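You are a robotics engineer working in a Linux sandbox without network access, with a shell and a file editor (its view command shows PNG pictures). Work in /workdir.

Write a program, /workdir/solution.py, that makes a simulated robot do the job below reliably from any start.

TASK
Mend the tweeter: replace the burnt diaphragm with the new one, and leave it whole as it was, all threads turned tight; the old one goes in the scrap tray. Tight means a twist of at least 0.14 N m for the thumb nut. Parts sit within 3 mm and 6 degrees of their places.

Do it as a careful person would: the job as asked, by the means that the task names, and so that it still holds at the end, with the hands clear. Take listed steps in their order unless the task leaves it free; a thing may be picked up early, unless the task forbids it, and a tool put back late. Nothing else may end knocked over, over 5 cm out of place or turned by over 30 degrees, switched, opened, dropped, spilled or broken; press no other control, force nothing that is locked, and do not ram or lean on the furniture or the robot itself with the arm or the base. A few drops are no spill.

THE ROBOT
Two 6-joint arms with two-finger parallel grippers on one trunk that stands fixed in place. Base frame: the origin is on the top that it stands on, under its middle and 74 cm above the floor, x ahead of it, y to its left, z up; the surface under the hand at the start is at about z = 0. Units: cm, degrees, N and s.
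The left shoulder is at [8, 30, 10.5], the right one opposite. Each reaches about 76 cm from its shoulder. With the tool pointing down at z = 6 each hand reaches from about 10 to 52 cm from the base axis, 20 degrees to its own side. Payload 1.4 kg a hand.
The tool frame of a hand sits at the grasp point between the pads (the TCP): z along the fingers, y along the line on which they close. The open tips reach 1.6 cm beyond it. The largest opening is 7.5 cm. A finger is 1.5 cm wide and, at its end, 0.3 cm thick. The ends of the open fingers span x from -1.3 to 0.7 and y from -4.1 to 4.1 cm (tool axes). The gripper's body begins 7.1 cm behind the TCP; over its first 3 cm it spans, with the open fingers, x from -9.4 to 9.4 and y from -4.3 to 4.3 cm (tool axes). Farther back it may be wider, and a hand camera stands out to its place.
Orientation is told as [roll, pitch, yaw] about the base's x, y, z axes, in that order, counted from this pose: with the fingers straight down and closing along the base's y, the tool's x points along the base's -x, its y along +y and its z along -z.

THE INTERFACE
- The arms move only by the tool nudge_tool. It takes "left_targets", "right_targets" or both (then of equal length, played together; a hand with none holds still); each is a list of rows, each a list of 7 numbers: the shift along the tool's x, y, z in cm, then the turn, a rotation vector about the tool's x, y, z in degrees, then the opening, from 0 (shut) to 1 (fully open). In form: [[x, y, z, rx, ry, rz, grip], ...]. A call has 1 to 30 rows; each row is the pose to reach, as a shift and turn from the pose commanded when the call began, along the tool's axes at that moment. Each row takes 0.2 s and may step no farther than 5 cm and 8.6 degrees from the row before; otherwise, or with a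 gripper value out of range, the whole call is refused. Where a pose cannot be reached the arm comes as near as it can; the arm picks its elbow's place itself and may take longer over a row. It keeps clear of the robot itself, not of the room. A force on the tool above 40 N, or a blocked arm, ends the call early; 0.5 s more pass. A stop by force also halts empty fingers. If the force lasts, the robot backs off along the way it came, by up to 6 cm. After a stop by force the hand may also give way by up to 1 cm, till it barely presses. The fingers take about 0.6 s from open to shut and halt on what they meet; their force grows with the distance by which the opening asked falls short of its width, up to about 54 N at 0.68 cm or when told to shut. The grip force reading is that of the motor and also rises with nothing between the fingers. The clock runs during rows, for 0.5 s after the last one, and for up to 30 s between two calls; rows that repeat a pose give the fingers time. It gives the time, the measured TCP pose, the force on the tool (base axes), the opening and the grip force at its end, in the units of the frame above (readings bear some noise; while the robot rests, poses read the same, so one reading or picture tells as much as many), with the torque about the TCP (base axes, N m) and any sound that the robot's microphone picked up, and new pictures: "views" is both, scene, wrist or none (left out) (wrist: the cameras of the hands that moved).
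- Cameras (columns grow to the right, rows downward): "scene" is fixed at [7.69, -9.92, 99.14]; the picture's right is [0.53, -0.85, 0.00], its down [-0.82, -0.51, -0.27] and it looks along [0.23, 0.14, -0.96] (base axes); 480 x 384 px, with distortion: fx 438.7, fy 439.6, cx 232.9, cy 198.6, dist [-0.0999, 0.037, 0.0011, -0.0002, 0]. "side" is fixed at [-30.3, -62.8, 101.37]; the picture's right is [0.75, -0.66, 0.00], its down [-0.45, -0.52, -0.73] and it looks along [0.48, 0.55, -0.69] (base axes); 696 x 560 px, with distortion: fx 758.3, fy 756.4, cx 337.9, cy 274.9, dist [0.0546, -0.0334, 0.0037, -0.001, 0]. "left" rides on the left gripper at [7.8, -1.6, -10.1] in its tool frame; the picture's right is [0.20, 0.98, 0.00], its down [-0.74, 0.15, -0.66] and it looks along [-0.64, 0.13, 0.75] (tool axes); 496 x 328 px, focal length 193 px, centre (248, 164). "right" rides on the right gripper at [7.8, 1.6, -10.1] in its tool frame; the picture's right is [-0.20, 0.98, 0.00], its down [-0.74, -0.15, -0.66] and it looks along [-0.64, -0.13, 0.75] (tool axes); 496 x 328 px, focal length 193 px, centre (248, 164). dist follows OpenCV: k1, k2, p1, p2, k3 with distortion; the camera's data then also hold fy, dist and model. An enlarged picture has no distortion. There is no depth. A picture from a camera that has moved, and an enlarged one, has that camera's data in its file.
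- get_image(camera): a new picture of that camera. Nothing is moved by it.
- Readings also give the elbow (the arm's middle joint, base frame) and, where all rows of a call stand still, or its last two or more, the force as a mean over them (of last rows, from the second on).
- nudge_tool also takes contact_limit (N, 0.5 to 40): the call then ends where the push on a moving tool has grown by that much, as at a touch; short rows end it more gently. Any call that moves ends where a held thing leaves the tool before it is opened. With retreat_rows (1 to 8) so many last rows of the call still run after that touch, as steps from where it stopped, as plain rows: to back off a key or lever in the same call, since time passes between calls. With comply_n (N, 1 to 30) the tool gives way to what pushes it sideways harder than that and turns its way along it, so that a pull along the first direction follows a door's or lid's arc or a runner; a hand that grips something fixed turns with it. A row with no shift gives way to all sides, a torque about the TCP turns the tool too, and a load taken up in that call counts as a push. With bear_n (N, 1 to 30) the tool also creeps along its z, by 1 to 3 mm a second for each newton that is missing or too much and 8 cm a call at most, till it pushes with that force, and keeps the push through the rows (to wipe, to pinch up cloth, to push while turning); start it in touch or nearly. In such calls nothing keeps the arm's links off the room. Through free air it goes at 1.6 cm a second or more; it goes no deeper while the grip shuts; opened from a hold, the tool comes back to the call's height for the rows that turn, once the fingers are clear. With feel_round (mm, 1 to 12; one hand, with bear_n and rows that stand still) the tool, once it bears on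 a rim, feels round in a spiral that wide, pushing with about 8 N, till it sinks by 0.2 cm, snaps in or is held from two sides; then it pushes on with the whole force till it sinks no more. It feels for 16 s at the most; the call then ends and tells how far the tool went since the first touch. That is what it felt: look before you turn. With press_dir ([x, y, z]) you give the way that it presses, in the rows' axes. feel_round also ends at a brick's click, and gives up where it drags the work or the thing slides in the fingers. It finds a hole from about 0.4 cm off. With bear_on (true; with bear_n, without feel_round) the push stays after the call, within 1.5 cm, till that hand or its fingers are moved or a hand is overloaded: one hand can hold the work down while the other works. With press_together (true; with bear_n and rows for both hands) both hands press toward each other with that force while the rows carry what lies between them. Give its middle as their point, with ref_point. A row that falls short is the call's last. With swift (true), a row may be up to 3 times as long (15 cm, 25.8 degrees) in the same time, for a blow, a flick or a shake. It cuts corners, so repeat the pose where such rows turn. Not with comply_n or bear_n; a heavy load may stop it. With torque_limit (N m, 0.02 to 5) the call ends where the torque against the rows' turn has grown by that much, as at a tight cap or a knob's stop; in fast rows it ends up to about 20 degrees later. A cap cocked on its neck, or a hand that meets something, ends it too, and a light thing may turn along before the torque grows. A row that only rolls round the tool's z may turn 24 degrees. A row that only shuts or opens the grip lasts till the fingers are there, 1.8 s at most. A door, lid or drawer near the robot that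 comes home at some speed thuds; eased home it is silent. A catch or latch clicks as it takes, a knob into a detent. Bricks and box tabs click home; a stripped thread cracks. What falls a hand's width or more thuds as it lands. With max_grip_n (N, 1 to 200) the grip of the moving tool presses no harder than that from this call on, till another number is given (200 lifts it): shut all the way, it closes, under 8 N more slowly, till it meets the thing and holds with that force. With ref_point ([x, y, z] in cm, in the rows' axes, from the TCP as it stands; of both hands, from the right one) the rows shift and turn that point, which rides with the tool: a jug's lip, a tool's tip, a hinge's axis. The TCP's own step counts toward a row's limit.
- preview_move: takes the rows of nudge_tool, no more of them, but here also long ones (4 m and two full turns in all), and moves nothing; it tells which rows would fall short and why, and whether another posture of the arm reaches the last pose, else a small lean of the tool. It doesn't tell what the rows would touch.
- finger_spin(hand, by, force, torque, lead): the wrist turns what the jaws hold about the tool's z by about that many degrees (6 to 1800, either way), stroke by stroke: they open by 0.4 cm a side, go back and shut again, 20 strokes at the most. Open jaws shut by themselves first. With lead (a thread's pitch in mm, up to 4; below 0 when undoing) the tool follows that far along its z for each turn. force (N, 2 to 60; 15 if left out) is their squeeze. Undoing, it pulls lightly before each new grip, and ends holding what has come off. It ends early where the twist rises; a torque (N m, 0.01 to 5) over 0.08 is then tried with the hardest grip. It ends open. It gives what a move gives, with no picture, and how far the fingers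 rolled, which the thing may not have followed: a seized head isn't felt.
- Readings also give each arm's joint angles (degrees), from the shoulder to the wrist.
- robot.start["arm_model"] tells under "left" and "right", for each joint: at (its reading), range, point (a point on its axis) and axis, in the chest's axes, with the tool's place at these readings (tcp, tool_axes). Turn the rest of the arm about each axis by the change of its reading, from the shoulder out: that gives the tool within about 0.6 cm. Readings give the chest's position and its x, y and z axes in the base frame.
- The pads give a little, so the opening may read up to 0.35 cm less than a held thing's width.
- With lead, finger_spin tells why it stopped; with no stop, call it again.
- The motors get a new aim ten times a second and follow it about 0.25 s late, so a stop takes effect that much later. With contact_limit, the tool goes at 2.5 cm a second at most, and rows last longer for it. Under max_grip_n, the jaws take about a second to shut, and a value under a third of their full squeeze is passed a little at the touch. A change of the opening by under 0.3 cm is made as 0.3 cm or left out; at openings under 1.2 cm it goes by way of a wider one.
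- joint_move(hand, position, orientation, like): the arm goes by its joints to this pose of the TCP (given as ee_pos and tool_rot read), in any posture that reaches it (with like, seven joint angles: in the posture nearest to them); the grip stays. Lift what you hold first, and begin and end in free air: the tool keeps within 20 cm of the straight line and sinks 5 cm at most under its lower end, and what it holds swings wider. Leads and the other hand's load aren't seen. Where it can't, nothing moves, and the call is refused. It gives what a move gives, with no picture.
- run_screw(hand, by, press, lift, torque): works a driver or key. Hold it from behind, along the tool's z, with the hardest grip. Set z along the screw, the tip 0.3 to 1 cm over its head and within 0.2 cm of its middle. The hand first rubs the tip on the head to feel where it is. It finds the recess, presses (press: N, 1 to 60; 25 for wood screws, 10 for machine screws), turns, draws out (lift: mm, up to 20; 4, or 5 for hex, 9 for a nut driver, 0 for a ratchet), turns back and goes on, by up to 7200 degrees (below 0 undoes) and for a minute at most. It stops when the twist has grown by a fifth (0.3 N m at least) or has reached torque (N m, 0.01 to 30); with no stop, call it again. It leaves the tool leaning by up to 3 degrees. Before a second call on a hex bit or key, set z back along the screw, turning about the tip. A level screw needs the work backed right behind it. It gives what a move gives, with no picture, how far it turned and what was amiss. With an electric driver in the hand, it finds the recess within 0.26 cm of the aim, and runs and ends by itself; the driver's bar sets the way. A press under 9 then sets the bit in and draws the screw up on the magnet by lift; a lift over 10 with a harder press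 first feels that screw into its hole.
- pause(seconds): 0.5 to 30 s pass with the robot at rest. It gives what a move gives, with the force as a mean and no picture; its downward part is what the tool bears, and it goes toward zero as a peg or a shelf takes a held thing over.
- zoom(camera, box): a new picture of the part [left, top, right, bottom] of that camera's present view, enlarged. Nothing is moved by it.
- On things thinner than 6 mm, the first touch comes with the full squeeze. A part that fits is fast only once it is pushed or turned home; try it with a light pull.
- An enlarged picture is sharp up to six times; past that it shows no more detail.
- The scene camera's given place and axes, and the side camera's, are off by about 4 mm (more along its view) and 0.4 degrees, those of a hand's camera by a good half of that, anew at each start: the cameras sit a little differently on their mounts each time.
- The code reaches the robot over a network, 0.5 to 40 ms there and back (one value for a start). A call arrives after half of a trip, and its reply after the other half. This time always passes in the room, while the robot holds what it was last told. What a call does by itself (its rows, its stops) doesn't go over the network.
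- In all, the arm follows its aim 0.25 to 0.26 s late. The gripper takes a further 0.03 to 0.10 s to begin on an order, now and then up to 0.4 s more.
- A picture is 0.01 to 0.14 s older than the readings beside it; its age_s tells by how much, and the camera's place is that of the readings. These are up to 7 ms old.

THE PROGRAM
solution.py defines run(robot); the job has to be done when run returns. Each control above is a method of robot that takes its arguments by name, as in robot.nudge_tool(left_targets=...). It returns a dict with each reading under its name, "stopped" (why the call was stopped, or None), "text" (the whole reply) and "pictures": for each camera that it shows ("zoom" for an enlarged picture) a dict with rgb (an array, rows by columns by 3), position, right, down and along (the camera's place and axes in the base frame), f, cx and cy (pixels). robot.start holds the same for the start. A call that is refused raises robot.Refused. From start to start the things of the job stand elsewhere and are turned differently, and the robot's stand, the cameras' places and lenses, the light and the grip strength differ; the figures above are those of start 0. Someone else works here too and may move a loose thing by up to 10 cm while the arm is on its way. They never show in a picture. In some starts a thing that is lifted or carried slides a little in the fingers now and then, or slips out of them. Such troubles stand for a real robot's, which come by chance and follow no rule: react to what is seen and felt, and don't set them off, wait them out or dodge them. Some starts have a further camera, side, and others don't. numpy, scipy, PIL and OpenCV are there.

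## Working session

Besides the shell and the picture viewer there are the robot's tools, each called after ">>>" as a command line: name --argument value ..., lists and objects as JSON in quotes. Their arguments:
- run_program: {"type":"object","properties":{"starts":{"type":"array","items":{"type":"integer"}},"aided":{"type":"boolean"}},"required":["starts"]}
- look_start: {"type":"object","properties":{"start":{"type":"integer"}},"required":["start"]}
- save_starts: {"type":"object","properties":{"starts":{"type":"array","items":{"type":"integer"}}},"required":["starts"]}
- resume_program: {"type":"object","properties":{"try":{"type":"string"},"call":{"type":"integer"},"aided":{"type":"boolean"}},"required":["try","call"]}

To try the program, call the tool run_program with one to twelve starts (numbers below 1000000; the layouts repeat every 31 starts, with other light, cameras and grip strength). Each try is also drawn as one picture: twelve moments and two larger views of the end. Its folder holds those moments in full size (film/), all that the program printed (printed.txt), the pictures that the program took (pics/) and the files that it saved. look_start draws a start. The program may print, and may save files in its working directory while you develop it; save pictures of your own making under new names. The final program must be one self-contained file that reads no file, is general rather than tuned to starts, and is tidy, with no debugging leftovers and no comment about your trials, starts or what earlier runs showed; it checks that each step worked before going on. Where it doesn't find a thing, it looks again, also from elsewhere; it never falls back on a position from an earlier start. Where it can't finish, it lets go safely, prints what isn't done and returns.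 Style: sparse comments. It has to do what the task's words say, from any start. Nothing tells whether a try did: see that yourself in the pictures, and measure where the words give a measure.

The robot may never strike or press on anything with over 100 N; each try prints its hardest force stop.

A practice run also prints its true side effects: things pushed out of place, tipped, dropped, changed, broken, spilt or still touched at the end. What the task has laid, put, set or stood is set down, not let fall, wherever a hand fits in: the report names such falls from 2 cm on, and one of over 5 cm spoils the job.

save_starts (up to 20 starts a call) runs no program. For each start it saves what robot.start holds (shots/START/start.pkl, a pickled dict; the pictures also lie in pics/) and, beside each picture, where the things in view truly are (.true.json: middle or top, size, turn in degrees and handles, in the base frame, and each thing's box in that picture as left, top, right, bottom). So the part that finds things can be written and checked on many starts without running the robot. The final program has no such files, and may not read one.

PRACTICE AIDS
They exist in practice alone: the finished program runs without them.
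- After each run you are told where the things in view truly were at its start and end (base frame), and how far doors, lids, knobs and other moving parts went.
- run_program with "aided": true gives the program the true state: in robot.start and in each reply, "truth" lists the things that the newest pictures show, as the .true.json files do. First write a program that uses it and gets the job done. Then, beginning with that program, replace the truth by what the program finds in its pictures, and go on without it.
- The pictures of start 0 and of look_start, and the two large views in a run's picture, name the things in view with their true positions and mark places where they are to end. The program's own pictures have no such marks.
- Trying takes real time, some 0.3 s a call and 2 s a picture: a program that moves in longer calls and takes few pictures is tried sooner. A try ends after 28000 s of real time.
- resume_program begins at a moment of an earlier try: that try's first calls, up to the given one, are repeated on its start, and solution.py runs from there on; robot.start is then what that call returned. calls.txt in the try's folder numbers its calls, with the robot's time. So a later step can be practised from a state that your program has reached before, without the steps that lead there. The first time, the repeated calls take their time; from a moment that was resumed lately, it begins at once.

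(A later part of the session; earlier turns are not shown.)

```bash
cd /workdir; cat exp/e4.py exp/e5.py exp/e6.py exp/e7.py exp/h.py off.py; ls shots/0 shots/0/pics; cat shots/0/pics/*scene.true.json | head -80
```

```text
PITCH=0.08
class Job:
    def __init__(self,robot):
        self.rig=Rig(Counted(robot))
        self.arms={s:Arm(self.rig,s) for s in ('left','right')}
        self.things={}
        self.nuts={0:0.0,1:0.0,2:0.0}; self.cover_on=True
    def shape(self):
        shape=MAGNET+POSTS
        if self.cover_on: shape=MAGNET+lifted(COVER,(0,0,PLATE_Z))+[r for k,r in enumerate(POSTS) if k not in self.nuts]
        return shape+[r for k,h in self.nuts.items() for r in lifted(NUT,STUDS[k]+[0,0,BOSS_Z+h])]
    def obstacles(self,skip=()):
        return np.vstack([placed(self.shape(),self.W)]+[placed(sh,T) for n,(sh,T) in self.things.items() if n not in skip])
    def room(self,gap,skip=(),load=None):
        drums=self.obstacles(skip); cloud=hand_points(gap)
        if load is not None: cloud=np.r_[cloud,load]
        def room(T):
            P=apply(T,cloud)
            return min(distance(P,drums),P[:,2].min()-BOARD_Z,(self.W[0,3]+16+0.3*P[:,2]-P[:,0]).min())
        return room
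    def travel(self,arm,goal,load=None,skip=(),pace=3.0):
        path=route(arm,goal,self.room(arm.gap,skip,load),pace)
        if path is None: raise Trouble('no way')
        log('travel',len(path),goal[:3,3],max(T[2,3] for T in path))
        for k in range(0,len(path)-1,20):
            if arm.follow(path[k:k+21]): raise Trouble('stopped')
    def sight(self,arm,first=False):
        sight(arm,self.W,self.shape(),first)
    def stroke_range(self,arm,point):
        best=None; b=arm.bearing(point)
        for lean in (10,7,13,4,16,20,24):
            ok=lambda y,h: arm.slack(holding(point+[0,0,h],y,lean))>1.5
            lo=hi=b
            if not ok(b,1.7): continue
            while lo>b-110 and ok(lo-7,0.6): lo-=7
            while hi<b+110 and ok(hi+7,1.5): hi+=7
            if best is None or hi-lo>best[2]-best[1]+10: best=lean,lo,hi
        return best
    def arc(self,point,y0,y1,lean,rise=0,step=20):
        return [holding(point+[0,0,rise*u],y0+(y1-y0)*u,lean) for u in np.linspace(0,1,int(abs(y1-y0)/step)+2)]
    def unscrew(self,arm,k):
        point=apply(self.W,STUDS[k])+[0,0,BOSS_Z+0.95]
        lean,lo,hi=self.stroke_range(arm,point); log('R range',lean,lo-arm.bearing(point),hi-arm.bearing(point))
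        arm.fingers(3.2,max_grip_n=30)
        self.travel(arm,holding(point+[0,0,1.5],hi,lean)); self.sight(arm)
        arm.follow(self.arc(point+[0,0,1.5],hi,(lo+hi)/2,lean),swift=True); self.sight(arm)
        arm.follow(self.arc(point+[0,0,1.5],(lo+hi)/2,lo,lean,-.3),swift=True); self.sight(arm)
        lean,lo,hi=self.stroke_range(arm,point)
        rise=PITCH*(hi-lo)/360
        for i in range(int(3600/(hi-lo))+1):
            p=point+[0,0,self.nuts[k]]
            arm.settle(holding(p,lo,lean),.17,1.5,pace=1)
            P=self.arc(p,lo,hi,lean,rise)
            arm.follow([P[0]]+P+[raised(P[-1],.5)],[0],swift=True)
            up=arm.pose[2,3]-P[-1][2,3]; self.nuts[k]=min(self.nuts[k]+rise,.55)
            log('R',k,i,up,arm.gap)
            if up>.27:
                arm.shift([0,0,.6]); up=arm.pose[2,3]-P[-1][2,3]; log('R more',up)
                if up>.75: break
                arm.shift([0,0,-.6])
            Q=self.arc(p+[0,0,rise],hi,lo,lean)
            arm.follow([raised(P[-1],.5),Q[0]]+Q,[0,3.2],swift=True)
        del self.nuts[k]
        held=inv(P[-1])@pose(point+[0,0,.5-.95])
        return lean,held
    def spot(self,arm,shape,held,lean,near,spread):
        drums=self.obstacles(); best=None; r=np.array(shape)[:,:2]; r=(np.hypot(*r.T)+np.array(shape)[:,2]).max()
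        room=self.room(spread)
        grid=[self.W[:3,3]+[x,y,BOARD_Z] for x in np.arange(-13.5+min(r,2)+1.5,12.5-min(r,2)-1.5,1.0) for y in np.arange(-30+r,30-r,1.0)]
        for p in sorted(grid,key=lambda p:length(p[:2]-near[:2])):
            if distance(p[None],drums)<r+(2.5 if r<2 else 0.8) or not -14.5+r*.8<p[0]-self.W[0,3]<13.5-r*.8: continue
            for d in (0,25,-25,50,-50):
                R=downward(arm.bearing(p)+d,lean); T=pose(p-R@held[:3,3],R)
                P=apply(T,hand_points(spread))
                if distance(P,drums)>1.8 and arm.slack(T)>6 and arm.slack(raised(T,4))>3 and (self.W[0,3]+16+0.3*P[:,2]-P[:,0]).min()>2: return T
    def park(self,arm,name,shape,held,lean,spread):
        self.things.pop(name,None); T=self.spot(arm,shape,held,lean,arm.pose[:3,3],spread); log('R spot',name,T[:3,3],yaw_of(T))
        self.travel(arm,raised(T,1.5),apply(held,shape_points(shape)),pace=2.5)
        arm.settle(raised(T,1.0),.2,1); snap(arm.look(apply(arm.pose@held,shape_points(shape))*1.0),'held')
        arm.press(3,9); log('R down',between(T,arm.pose),arm.value('force'),self.rig.state['stopped'])
        arm.fingers(spread); log('R open',between(T,arm.pose))
        self.things[name]=(shape,upright((arm.pose@held)[:3,3]*[1,1,0]+[0,0,BOARD_Z],0))
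        arm.shift([0,0,2.5]); snap(arm.look(cube(self.things[name][1][:3,3],spread)),'parked',self.things[name][1])
def run(robot):
    job=Job(robot); rig=job.rig
    T={t['name']:t for t in robot.start['truth'] if 'centre' in t}
    if 'new diaphragm' not in T: T['new diaphragm']=dict(centre=[0,0])
    c=T['tweeter magnet']['centre']; W=job.W=pose([c[0],c[1],0])
    job.things['ring']=(drum(3.3,0,.8,STEEL),pose([c[0]+3.3,c[1]+18.7,BOARD_Z]))
    job.things['tray']=(drum(8,0,2.6,STEEL),pose([*T['scrap tray']['centre'][:2],BOARD_Z]))
    job.things['new']=(drum(2.8,0,2,RED),pose([*T['new diaphragm']['centre'][:2],BOARD_Z]))
    arm=job.arms['left' if c[1]>0 else 'right']; arm.find_fingertips()
    job.travel(arm,pose(W[:3,3]+[0,0,16],downward(arm.bearing(W[:3,3]),15))); job.sight(arm,True)
    h=inv(holding([0,0,3.1],0,15)); S=job.spot(arm,COVER,h,15,W[:3,3],5.0); log('R coverspot',None if S is None else S[:3,3])
    if S is not None: job.things['cover']=(drum(5.5,0,.1,BLUE),pose((S@h)[:3,3]))
    for k in ((1,2,0) if arm.side=='left' else (2,1,0)):
        lean,held=job.unscrew(arm,k)
        arm.settle(within_reach(arm,raised(arm.pose,.8)),.3,2,tries=1)
        job.park(arm,'nut%d'%k,NUT,held,lean,3.2); truth(rig,'nut',cams=[arm.side])
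    checkpoint(job,'nutsoff'); arm.fingers(5.0)
    p=W[:3,3]+[0,0,PLATE_Z+3.1]; G=holding(p,arm.bearing(p),15)
    job.travel(arm,raised(G,2.5)); job.sight(arm); arm.settle(raised(G,1.3)); job.sight(arm); arm.settle(G,pace=1)
    log('R knob',arm.fingers(0,max_grip_n=40)); held=inv(arm.pose)@W@pose([0,0,PLATE_Z]); G=arm.pose
    for h in (1,2,3,4.3):
        arm.settle(raised(G,h),.3,2,tries=1,pace=.5); log('R lift',between(G,arm.pose),arm.value('force'))
    snap(arm.look(cube(W[:3,3]+[0,0,9],7,3)),'coverup',held)
    job.cover_on=False
    job.park(arm,'cover',COVER,held,15,5.0); arm.fingers(7.5)
    for lean,h,d in ((15,16,0),(25,14,40),(10,12,-40)):
        job.travel(arm,pose(W[:3,3]+[0,0,h],downward(arm.bearing(W[:3,3])+d,lean)))
        snap(arm.look(cube(W[:3,3]+[0,0,8],6.5,2)),'open',W)
    job.travel(arm,pose([30,arm.chain.foot[1],16],downward(0,15)))
    side_shot(rig,W[:3,3]+[0,0,8],5,'open'); truth(rig,'')
    rig.call('pause',seconds=.5); checkpoint(job,'open')
class Job(Hands): pass
def run(robot):
    job=restore(robot,BLOB); convert(job,robot); rig=job.rig; arms=list(job.arms.values())
    old,new,cover=job.old,job.new,job.cover
    goal=raised(job.tray,.6)
    arm,lean,y0,y1=job.plan(old,goal,arms); log('R plan',arm.side,lean,y0,y1)
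    job.take(arm,old,y0,lean,1.5)
    snap(arm.look(cube(job.W[:3,3]+[0,0,8],6.3,2)),'oldup')
    T=old.grasp(goal,y1,lean)@old.held; T=upright(goal[:3,3],yaw_of(T@pose(R=downward(0))))
    job.travel(arm,raised(T@inv(old.held),3),old); snap(arm.look(),'tray')
    job.lower(arm,old,T); job.let_go(arm,old,T); snap(arm.look(cube(T[:3,3],6,1)),'intray',T)
    job.travel(arm,pose(job.W[:3,3]+[0,0,14],downward(arm.bearing(job.W[:3,3]),lean))); job.sight(arm)
    arm,lean,y0,y1=job.plan(new,new.home,arms); log('R plan',arm.side,lean,y0,y1)
    job.take(arm,new,y0,lean,1.5)
    T=new.grasp(new.home,y1,lean)@new.held; T=upright(new.home[:3,3],yaw_of(T@pose(R=downward(0))))
    job.travel(arm,raised(T@inv(new.held),3),new)
    ok=job.enter(arm,new,T,.6); arm.press(3,5); log('R seated',ok,between(T,arm.pose@new.held))
    job.let_go(arm,new,T); new.mounted=True; job.sight(arm); truth(rig,'new')
    arm=job.main; lean=15; y1=job.stance(arm,cover,cover.home,lean,4.2)[1]; y0=y1+yaw_of(cover.pose@pose(R=downward(0)))
    job.take(arm,cover,y0,lean,1.0)
    job.travel(arm,raised(cover.home@inv(cover.held),4.3),cover)
    ok=job.enter(arm,cover,cover.home,3.3)
    for h in (2,1,.3): arm.settle(raised(cover.home@inv(cover.held),h),.3,2,1,pace=.5); log('R down',between(cover.home,arm.pose@cover.held),arm.value('force'))
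    arm.press(4,6); log('R seated',ok,between(cover.home,arm.pose@cover.held))
    job.let_go(arm,cover,cover.home); cover.mounted=True; job.sight(arm); truth(rig,'cover','new')
    rig.call('pause',seconds=.5); checkpoint(job,'covered')
class Job(Hands):
    def arc(self,nut,h,y0,y1,lean,rise=0,step=20):
        return [nut.grasp(raised(nut.home,h+rise*u),y0+(y1-y0)*u,lean) for u in np.linspace(0,1,int(abs(y1-y0)/step)+2)]
def tn(rig,arm,nut):
    t=truth(rig,'nut',cams=[arm.side]); t=[x for x in t if length(np.array(x[1][:2])-nut.home[:2,3])<1.5]; return t and t[0][1:]
def run(robot):
    job=restore(robot,BLOB); rig=job.rig; arm=job.main
    nut=job.nuts[1]; T=raised(nut.home,.5)
    arm,lean,y0,y1=job.plan(nut,T,[arm],(10,)); log('R plan',arm.side,lean,y0,y1)
    job.take(arm,nut,y0,lean,1.5)
    T=nut.grasp(T,y1,lean)@nut.held; T=upright(nut.home[:3,3]+[0,0,.5],yaw_of(T@pose(R=downward(0))))
    job.travel(arm,raised(T@inv(nut.held),1.5),nut)
    ok=job.enter(arm,nut,T,.6); arm.press(4,5); log('R seated',ok,between(T,arm.pose@nut.held),tn(rig,arm,nut))
    arm.fingers(3.2); log('R open',tn(rig,arm,nut)); nut.pose=T; nut.mounted=True
    b=arm.bearing(T[:3,3]); hi,lo=b+105,b-105; h=.5
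    arm.follow(job.arc(nut,h,y1,hi,lean),swift=True)
    for i in range(10):
        P=job.arc(nut,h,hi,lo,lean,-.047); arm.settle(P[0],.17,1.5,pace=1)
        arm.follow([P[0]]+[P[0]]+[raised(T,-.1) for T in P[1:]],[0],swift=True); z=arm.pose[2,3]
        log('R stroke',i,between(P[-1],arm.pose),arm.value('ft_torque')[2],tn(rig,arm,nut))
        if i<2: arm.shift([0,0,.6]); log('R pull',arm.pose[2,3]-z); arm.shift([0,0,-.6])
        h-=.047; Q=job.arc(nut,h,lo,hi,lean); arm.follow([Q[0]]+Q,[3.2],swift=True)
    rig.call('pause',seconds=.5); checkpoint(job,'near')
    for i in range(2):
        arm.settle(nut.grasp(nut.home,hi,lean),.1,1,pace=1); arm.fingers(0)
        for y in np.arange(hi,lo,-15):
            arm.follow(job.arc(nut,0,y,y-15,lean,0,6)); log('R t',yaw_of(arm.pose),arm.value('ft_torque')[2],arm.gap,tn(rig,arm,nut),rig.state.get('sound',''))
        Q=job.arc(nut,0,lo,hi,lean); arm.follow([Q[0]]+Q,[3.2],swift=True)
class Job(Hands):
    def arc(self,nut,h,y0,y1,lean,rise=0,step=20):
        return [nut.grasp(raised(nut.home,h+rise*u),y0+(y1-y0)*u,lean) for u in np.linspace(0,1,int(abs(y1-y0)/step)+2)]
def tn(rig,arm,nut):
    t=truth(rig,'nut',cams=[arm.side]); t=[x for x in t if length(np.array(x[1][:2])-nut.home[:2,3])<1.5]; return t and t[0][1:]
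def run(robot):
    job=restore(robot,BLOB); rig=job.rig; arm=job.main; nut=job.nuts[1]; lean=10
    b=arm.bearing(nut.home[:3,3]); hi,lo=b+105,b-105
    def say(w): log('R',w,yaw_of(arm.pose),arm.value('ft_torque')[2],arm.gap,tn(rig,arm,nut),rig.state['stopped'],[k for k in rig.state if 'sound' in k or 'hear' in k])
    def back():
        y=yaw_of(arm.pose); y=b+wrap(y-b); Q=job.arc(nut,0,y,hi,lean); arm.follow([Q[0]]+Q,[3.2],swift=True); arm.settle(nut.grasp(nut.home,hi,lean),.15,1.5,pace=1)
    back()
    P=job.arc(nut,0,hi,lo,lean); arm.follow([P[0]]+P,[0],swift=True,torque_limit=.15,max_grip_n=22); say('swift'); back(); say('open')
    P=job.arc(nut,0,hi,lo,lean); arm.follow([P[0]]+P,[0],swift=True,torque_limit=.15,max_grip_n=22); say('swift'); back()
    for lim in (.2,.25,.25,.3):
        arm.fingers(0,max_grip_n=40); arm.follow(job.arc(nut,0,hi,hi-70,lean,0,3),torque_limit=lim); say('slow %.2f'%lim); back()
    arm.fingers(0,max_grip_n=200)
    for y in np.arange(hi,hi-120,-10):
        arm.follow(job.arc(nut,0,y,y-10,lean,0,6)); say('hard')
    back()
    for i in range(2):
        arm.fingers(0,max_grip_n=200); P=job.arc(nut,0,hi-i*20,hi+8,lean,0,3)
    arm.fingers(3.2); arm.shift([0,0,2]); job.sight(arm)
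def cube(c,r,h=None): 
    h=r if h is None else h
    return np.array(c)+[[r*np.cos(a),r*np.sin(a),z] for a in np.arange(8)*.785 for z in (-h,h)]
def sight(arm,W,shape,first=False):
    v=arm.look(apply(W,cube([0,0,8],7.5 if first else 6.3,2)))
    T=inv(v.pose)@W; T0=T
    if first: T=v.slide(shape,T,BLUE,3,(0,0,8))
    T,q=v.fit(shape,T,[2,2,2,6,6,6],(30,24,20,16,12,9,7,4,3) if first else (10,7,4,3),(0,0,8))
    true=W@inv(T)@inv(arm.mount); log('sight',q,between(arm.pose,true),snap(v,'tw',T))
    if q>.5: arm.learn(true)
def prep(robot):
    robot=Counted(robot); rig=Rig(robot)
    c=[t for t in robot.start['truth'] if t['name']=='tweeter magnet'][0]['centre']; W=pose([c[0],c[1],0])
    arm=Arm(rig,'left' if c[1]>0 else 'right'); arm.find_fingertips()
    return rig,arm,W
def bearing(arm,p): d=np.array(p[:2])-arm.chain.foot; return np.degrees(np.arctan2(d[1],d[0]))
import glob,sys
exec(open('src/a_geo.py').read()+open('src/dev.py').read()+open('src/b_vis.py').read()+open('src/c_arm.py').read()+open('src/d_move.py').read())
def load(fn):
    d,data=pickle.load(open(fn,'rb')); v=View.__new__(View); v.__dict__.update(d); v.last=None
    v.image=cv2.GaussianBlur(v.rgb.astype(np.float32),(0,0),0.9); return v,data
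def draw(v):
    im=v.rgb[:,:,::-1].copy(); im[(cv2.morphologyEx(v.hidden,cv2.MORPH_GRADIENT,np.ones((2,2)))>0)]=(255,0,255)
    L=v.last
    if L:
        for p,g in zip(L['uv'],L['good']): cv2.circle(im,tuple(int(x) for x in np.clip(p,-1e4,1e4)*16),14,(0,255,0) if g else (0,0,255),-1,cv2.LINE_AA,4)
    return im
def sheet(ims,cols=3,fn='v/m.png',scale=1):
    h,w=ims[0].shape[:2]; ims=[cv2.resize(i,(int(w*scale),int(h*scale)),interpolation=cv2.INTER_AREA) for i in ims]
    while len(ims)%cols: ims.append(ims[0]*0)
    cv2.imwrite(fn,np.vstack([np.hstack(ims[i:i+cols]) for i in range(0,len(ims),cols)]))
shots/0:
pics
start.pkl

shots/0/pics:
000_left.json
000_left.png
000_left.true.json
000_right.json
000_right.png
000_right.true.json
000_scene.json
000_scene.png
000_scene.true.json
000_side.json
000_side.png
000_side.true.json
{"time_s": 0.0, "things": [{"name": "new diaphragm", "centre": [25.0, 18.8, 2.1], "size": [5.6, 5.6, 2.0], "yaw": -33.0, "tilt": 0, "foot_top_z": [1.1, 3.1], "box": [158, 172, 184, 197]}, {"name": "back cover", "centre": [32.0, 2.5, 8.5], "size": [9.7, 9.3, 3.6], "yaw": -90.0, "tilt": 0, "foot_top_z": [6.7, 10.3], "box": [221, 173, 264, 215]}, {"name": "thumb nut", "centre": [28.9, -1.5, 9.6], "size": [1.8, 1.8, 1.4], "yaw": -90.0, "tilt": 0, "foot_top_z": [8.9, 10.3], "box": [252, 203, 262, 213]}, {"name": "thumb nut", "centre": [35.8, 2.5, 9.6], "size": [1.8, 1.8, 1.4], "yaw": -90.0, "tilt": 0, "foot_top_z": [8.9, 10.3], "box": [253, 166, 262, 177]}, {"name": "thumb nut", "centre": [28.9, 6.5, 9.6], "size": [1.8, 1.8, 1.4], "yaw": -90.0, "tilt": 0, "foot_top_z": [8.9, 10.3], "box": [220, 183, 229, 193]}, {"name": "scrap tray", "top": [35.2, -19.0, 1.5], "size": [11.9, 9.9], "yaw": -93.0}, {"name": "scrap tray", "centre": [35.2, -19.0, 2.4], "size":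 [12.5, 10.5, 2.6], "yaw": -93.0, "tilt": 0, "foot_top_z": [1.1, 3.7], "box": [301, 199, 371, 267]}, {"name": "tweeter magnet", "centre": [31.2, 2.5, 5.6], "size": [11.8, 11.8, 8.9], "yaw": -90.0, "tilt": 0, "foot_top_z": [1.1, 10.0], "box": [219, 169, 272, 223]}, {"name": "tweeter leaflet", "centre": [57.8, 5.0, 13.3], "size": [42.0, 19.3, 26.5], "yaw": -90.0, "tilt": 0, "foot_top_z": [0.0, 26.5], "box": [201, -5, 420, 182]}, {"name": "brown job board", "centre": [30.7, 2.5, 1.0], "size": [64.0, 28.0, 1.9], "yaw": -90.0, "tilt": 0, "foot_top_z": [0.0, 1.9], "box": [100, 92, 392, 330]}]}
```

View /workdir/start0/pics/000_side.png

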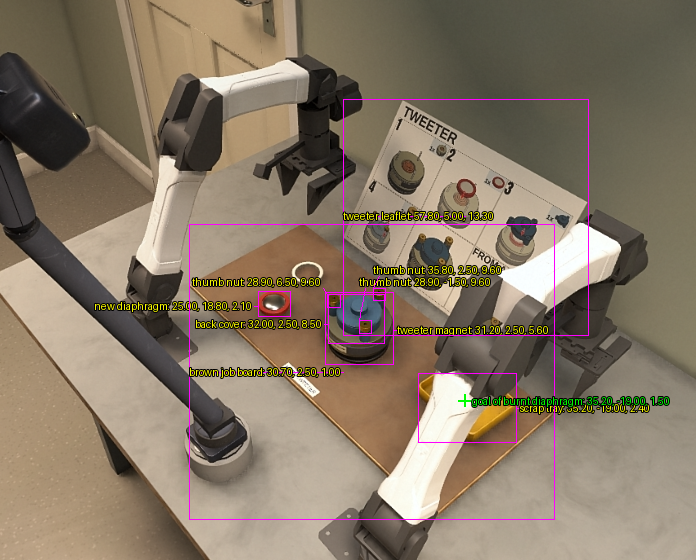

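View /workdir/start0/pics/000_scene.png

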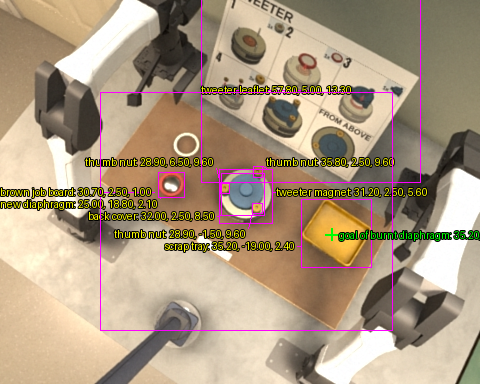

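```bash
cd /workdir; ls runs/015_start0 | head -60; grep '\] R ' runs/015_start0/log.txt | cut -c1-150 | grep -v sight | head -50; echo; grep '\] R ' runs/017_start0/log.txt | cut -c1-170 | head -12
```

```text
calls.txt
cp_covered_294.pkl
film
film.png
log.txt
pics
printed.txt
s027_tw.jpg
s027_tw.pkl
s028_tw.jpg
s028_tw.pkl
s029_tw.jpg
s029_tw.pkl
s030_tw.jpg
s030_tw.pkl
s031_held.jpg
s031_held.pkl
s032_held.jpg
s032_held.pkl
s033_oldup.jpg
s034_tray.jpg
s035_intray.jpg
s035_intray.pkl
s036_tw.jpg
s036_tw.pkl
s037_ex.jpg
s037_ex.pkl
s038_ex.jpg
s038_ex.pkl
s039_ex.jpg
s039_ex.pkl
s040_held.jpg
s040_held.pkl
s041_held.jpg
s041_held.pkl
s042_tw.jpg
s042_tw.pkl
s043_held.jpg
s043_held.pkl
s044_tw.jpg
s044_tw.pkl
s045_held.jpg
s045_held.pkl
s046_tw.jpg
s046_tw.pkl
s047_ex.jpg
s047_ex.pkl
s048_ex.jpg
s048_ex.pkl
s049_ex.jpg
s049_ex.pkl
s050_held.jpg
s050_held.pkl
s051_held.jpg
s051_held.pkl
s052_tw.jpg
s052_tw.pkl
s053_held.jpg
s053_held.pkl
s054_tw.jpg
[181 349s] R plan right 10 -0.28 20.65
[194 364s] R took burnt diaphragm 5.54 [ 0.04  0.06 -0.06 -0.24 -0.36 -0.17]
[195 364s] R inhand burnt diaphragm 1.00 [ 0.17  0.06 -0.05 -0.01  0.43  0.  ] s031_held
[197 366s] R inhand burnt diaphragm 0.68 [ 0.05  0.01  0.04  0.06 -1.9  -0.  ] s032_held
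[203 374s] R pressed burnt diaphragm [ 0.03 -0.05 -0.14  0.25  0.21 -0.24]
[204 375s] R pushed burnt diaphragm [ 0.03 -0.06 -0.31  0.25  0.21 -0.24] [1.6 1.5 8.6]
[210 380s] R plan left 10 -30.53 -2.51
[214 391s] R exam new diaphragm 1.00 [-0.12  0.07  0.    0.67  0.47 -0.01] s037_ex
[216 392s] R exam new diaphragm 0.99 [-0.04 -0.04 -0.02  0.53  0.37  0.  ] s038_ex
[218 393s] R exam new diaphragm 0.97 [ 0.   -0.09 -0.05  0.63  0.17 -0.01] s039_ex
[219 395s] R took new diaphragm 5.59 [-0.04  0.1  -0.06  0.2  -0.09 -0.18]
[220 395s] R inhand new diaphragm 1.00 [ 0.01  0.06 -0.1  -0.47  0.66  0.09] s040_held
[222 396s] R inhand new diaphragm 0.99 [-0.    0.    0.01  0.06  0.01 -0.01] s041_held
[226 401s] R inhand new diaphragm 1.00 [-0.09  0.    0.05  0.21 -1.04 -0.04] s043_held
[234 405s] R inhand new diaphragm 1.00 [-0.    0.    0.01  0.   -0.06 -0.  ] s045_held
[240 410s] R above new diaphragm [-0.01  0.02  0.24 -0.06 -0.11  0.17]
[242 412s] R enter new diaphragm [ 0.    0.05 -0.54 -0.07 -0.1   0.07] [ 0.4 -1.1  0.5]
[244 413s] R seated True [-0.04  0.03  0.03 -0.27 -0.2   0.04]
[252 422s] R exam back cover 0.96 [ 0.04  0.13  0.21 -0.55  1.05 -0.05] s047_ex
[255 423s] R exam back cover 0.96 [-0.04 -0.07  0.06 -0.56  1.09  0.01] s048_ex
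[259 426s] R exam back cover 0.97 [-0.01  0.04 -0.01 -0.52  1.05 -0.03] s049_ex
[260 427s] R took back cover 2.90 [ 0.05 -0.03 -0.09  0.1   0.09  0.1 ]
[261 427s] R inhand back cover 0.97 [ 0.04  0.05 -0.06  1.27  0.06 -0.23] s050_held
[263 428s] R inhand back cover 0.99 [-0.   -0.01 -0.01 -0.12  0.12 -0.08] s051_held
[267 432s] R inhand back cover 0.98 [-0.    0.01  0.01  0.19 -0.12 -0.  ] s053_held
[275 437s] R inhand back cover 0.98 [-0.   -0.   -0.   -0.04  0.01  0.01] s055_held
[281 441s] R above back cover [ 0.01 -0.04  0.31  0.   -0.08  0.05]
[283 443s] R enter back cover [-0.1   0.05 -0.45  0.18  0.16  0.05] [ 1.1 -2.2 -1. ]
[285 444s] R down [0.03 0.03 2.06 0.04 0.03 0.16] [-0.2 -1.3 -0.8]
[286 445s] R down [ 0.   -0.01  0.88 -0.4  -0.24 -0.14] [ 3.1 -4.  -0.3]
[287 446s] R down [ 0.01 -0.03  0.38 -0.08  0.03 -0.11] [ 0.1 -0.2 -1.5]
[288 448s] R seated True [ 0.   -0.07  0.03 -0.25  0.16 -0.15]
[294 451s] R checkpoint covered 294

[367 560s] R swift -62.33 -0.04 1.78 ([28.9, 6.5, 9.6], -153.0, 0) stopped in row 8 (left hand): the torque grew by the amount asked; the commanded pose is now the measur
[370 563s] R open 59.41 -0.01 3.19 ([28.9, 6.5, 9.6], -153.0, 0) None []
[372 565s] R swift 21.68 -0.05 1.81 ([28.9, 6.5, 9.6], -155.0, 0) stopped in row 4 (left hand): the torque grew by the amount asked; the commanded pose is now the measure
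[376 570s] R slow 0.20 57.40 -0.01 1.85 ([28.9, 6.5, 9.6], -159.0, 0) stopped in row 3 (left hand): the torque grew by the amount asked; the commanded pose is now the mea
[380 574s] R slow 0.25 56.61 0.04 1.81 ([28.9, 6.5, 9.6], -162.0, 0) stopped in row 3 (left hand): the torque grew by the amount asked; the commanded pose is now the meas
[384 578s] R slow 0.25 57.29 -0.16 1.78 ([28.9, 6.5, 9.6], -166.0, 0) stopped in row 3 (left hand): the torque grew by the amount asked; the commanded pose is now the mea
[388 582s] R slow 0.30 57.34 -0.03 1.78 ([28.9, 6.5, 9.6], -167.0, 0) stopped in row 3 (left hand): the torque grew by the amount asked; the commanded pose is now the mea
[393 586s] R hard 52.11 0.48 1.76 ([28.9, 6.5, 9.6], -171.0, 0) None []
[395 587s] R hard 42.72 0.62 1.76 ([28.9, 6.5, 9.6], -180.0, 0) None []
[397 588s] R hard 33.21 0.66 1.78 ([28.9, 6.5, 9.6], 173.0, 0) None []
[399 589s] R hard 22.99 0.49 1.85 ([28.9, 6.5, 9.6], 170.0, 0) None []
[401 590s] R hard 12.22 0.28 1.89 ([28.9, 6.5, 9.6], 170.0, 0) None []
```

```bash
cd /workdir; r=runs/015_start0; python3 mont.py v/m.png 3 $r/s028_tw.jpg $r/s032_held.jpg $r/s034_tray.jpg $r/s035_intray.jpg $r/s037_ex.jpg $r/s046_tw.jpg; cat mont.py
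```

```text
import cv2,numpy as np,sys
def mont(ims,cols,out,labels=None):
    h=max(i.shape[0] for i in ims); w=max(i.shape[1] for i in ims)
    rows=(len(ims)+cols-1)//cols
    M=np.zeros((rows*h,cols*w,3),np.uint8)
    for k,i in enumerate(ims):
        i=i.copy()
        if labels is not None: cv2.putText(i,str(labels[k]),(4,16),0,0.55,(0,255,255),2)
        M[k//cols*h:k//cols*h+i.shape[0],k%cols*w:k%cols*w+i.shape[1]]=i
    cv2.imwrite(out,M)
if __name__=='__main__':
    out=sys.argv[1];cols=int(sys.argv[2]);fs=sys.argv[3:]
    mont([cv2.imread(f) for f in fs],cols,out,[f.split('/')[-1] for f in fs])
```

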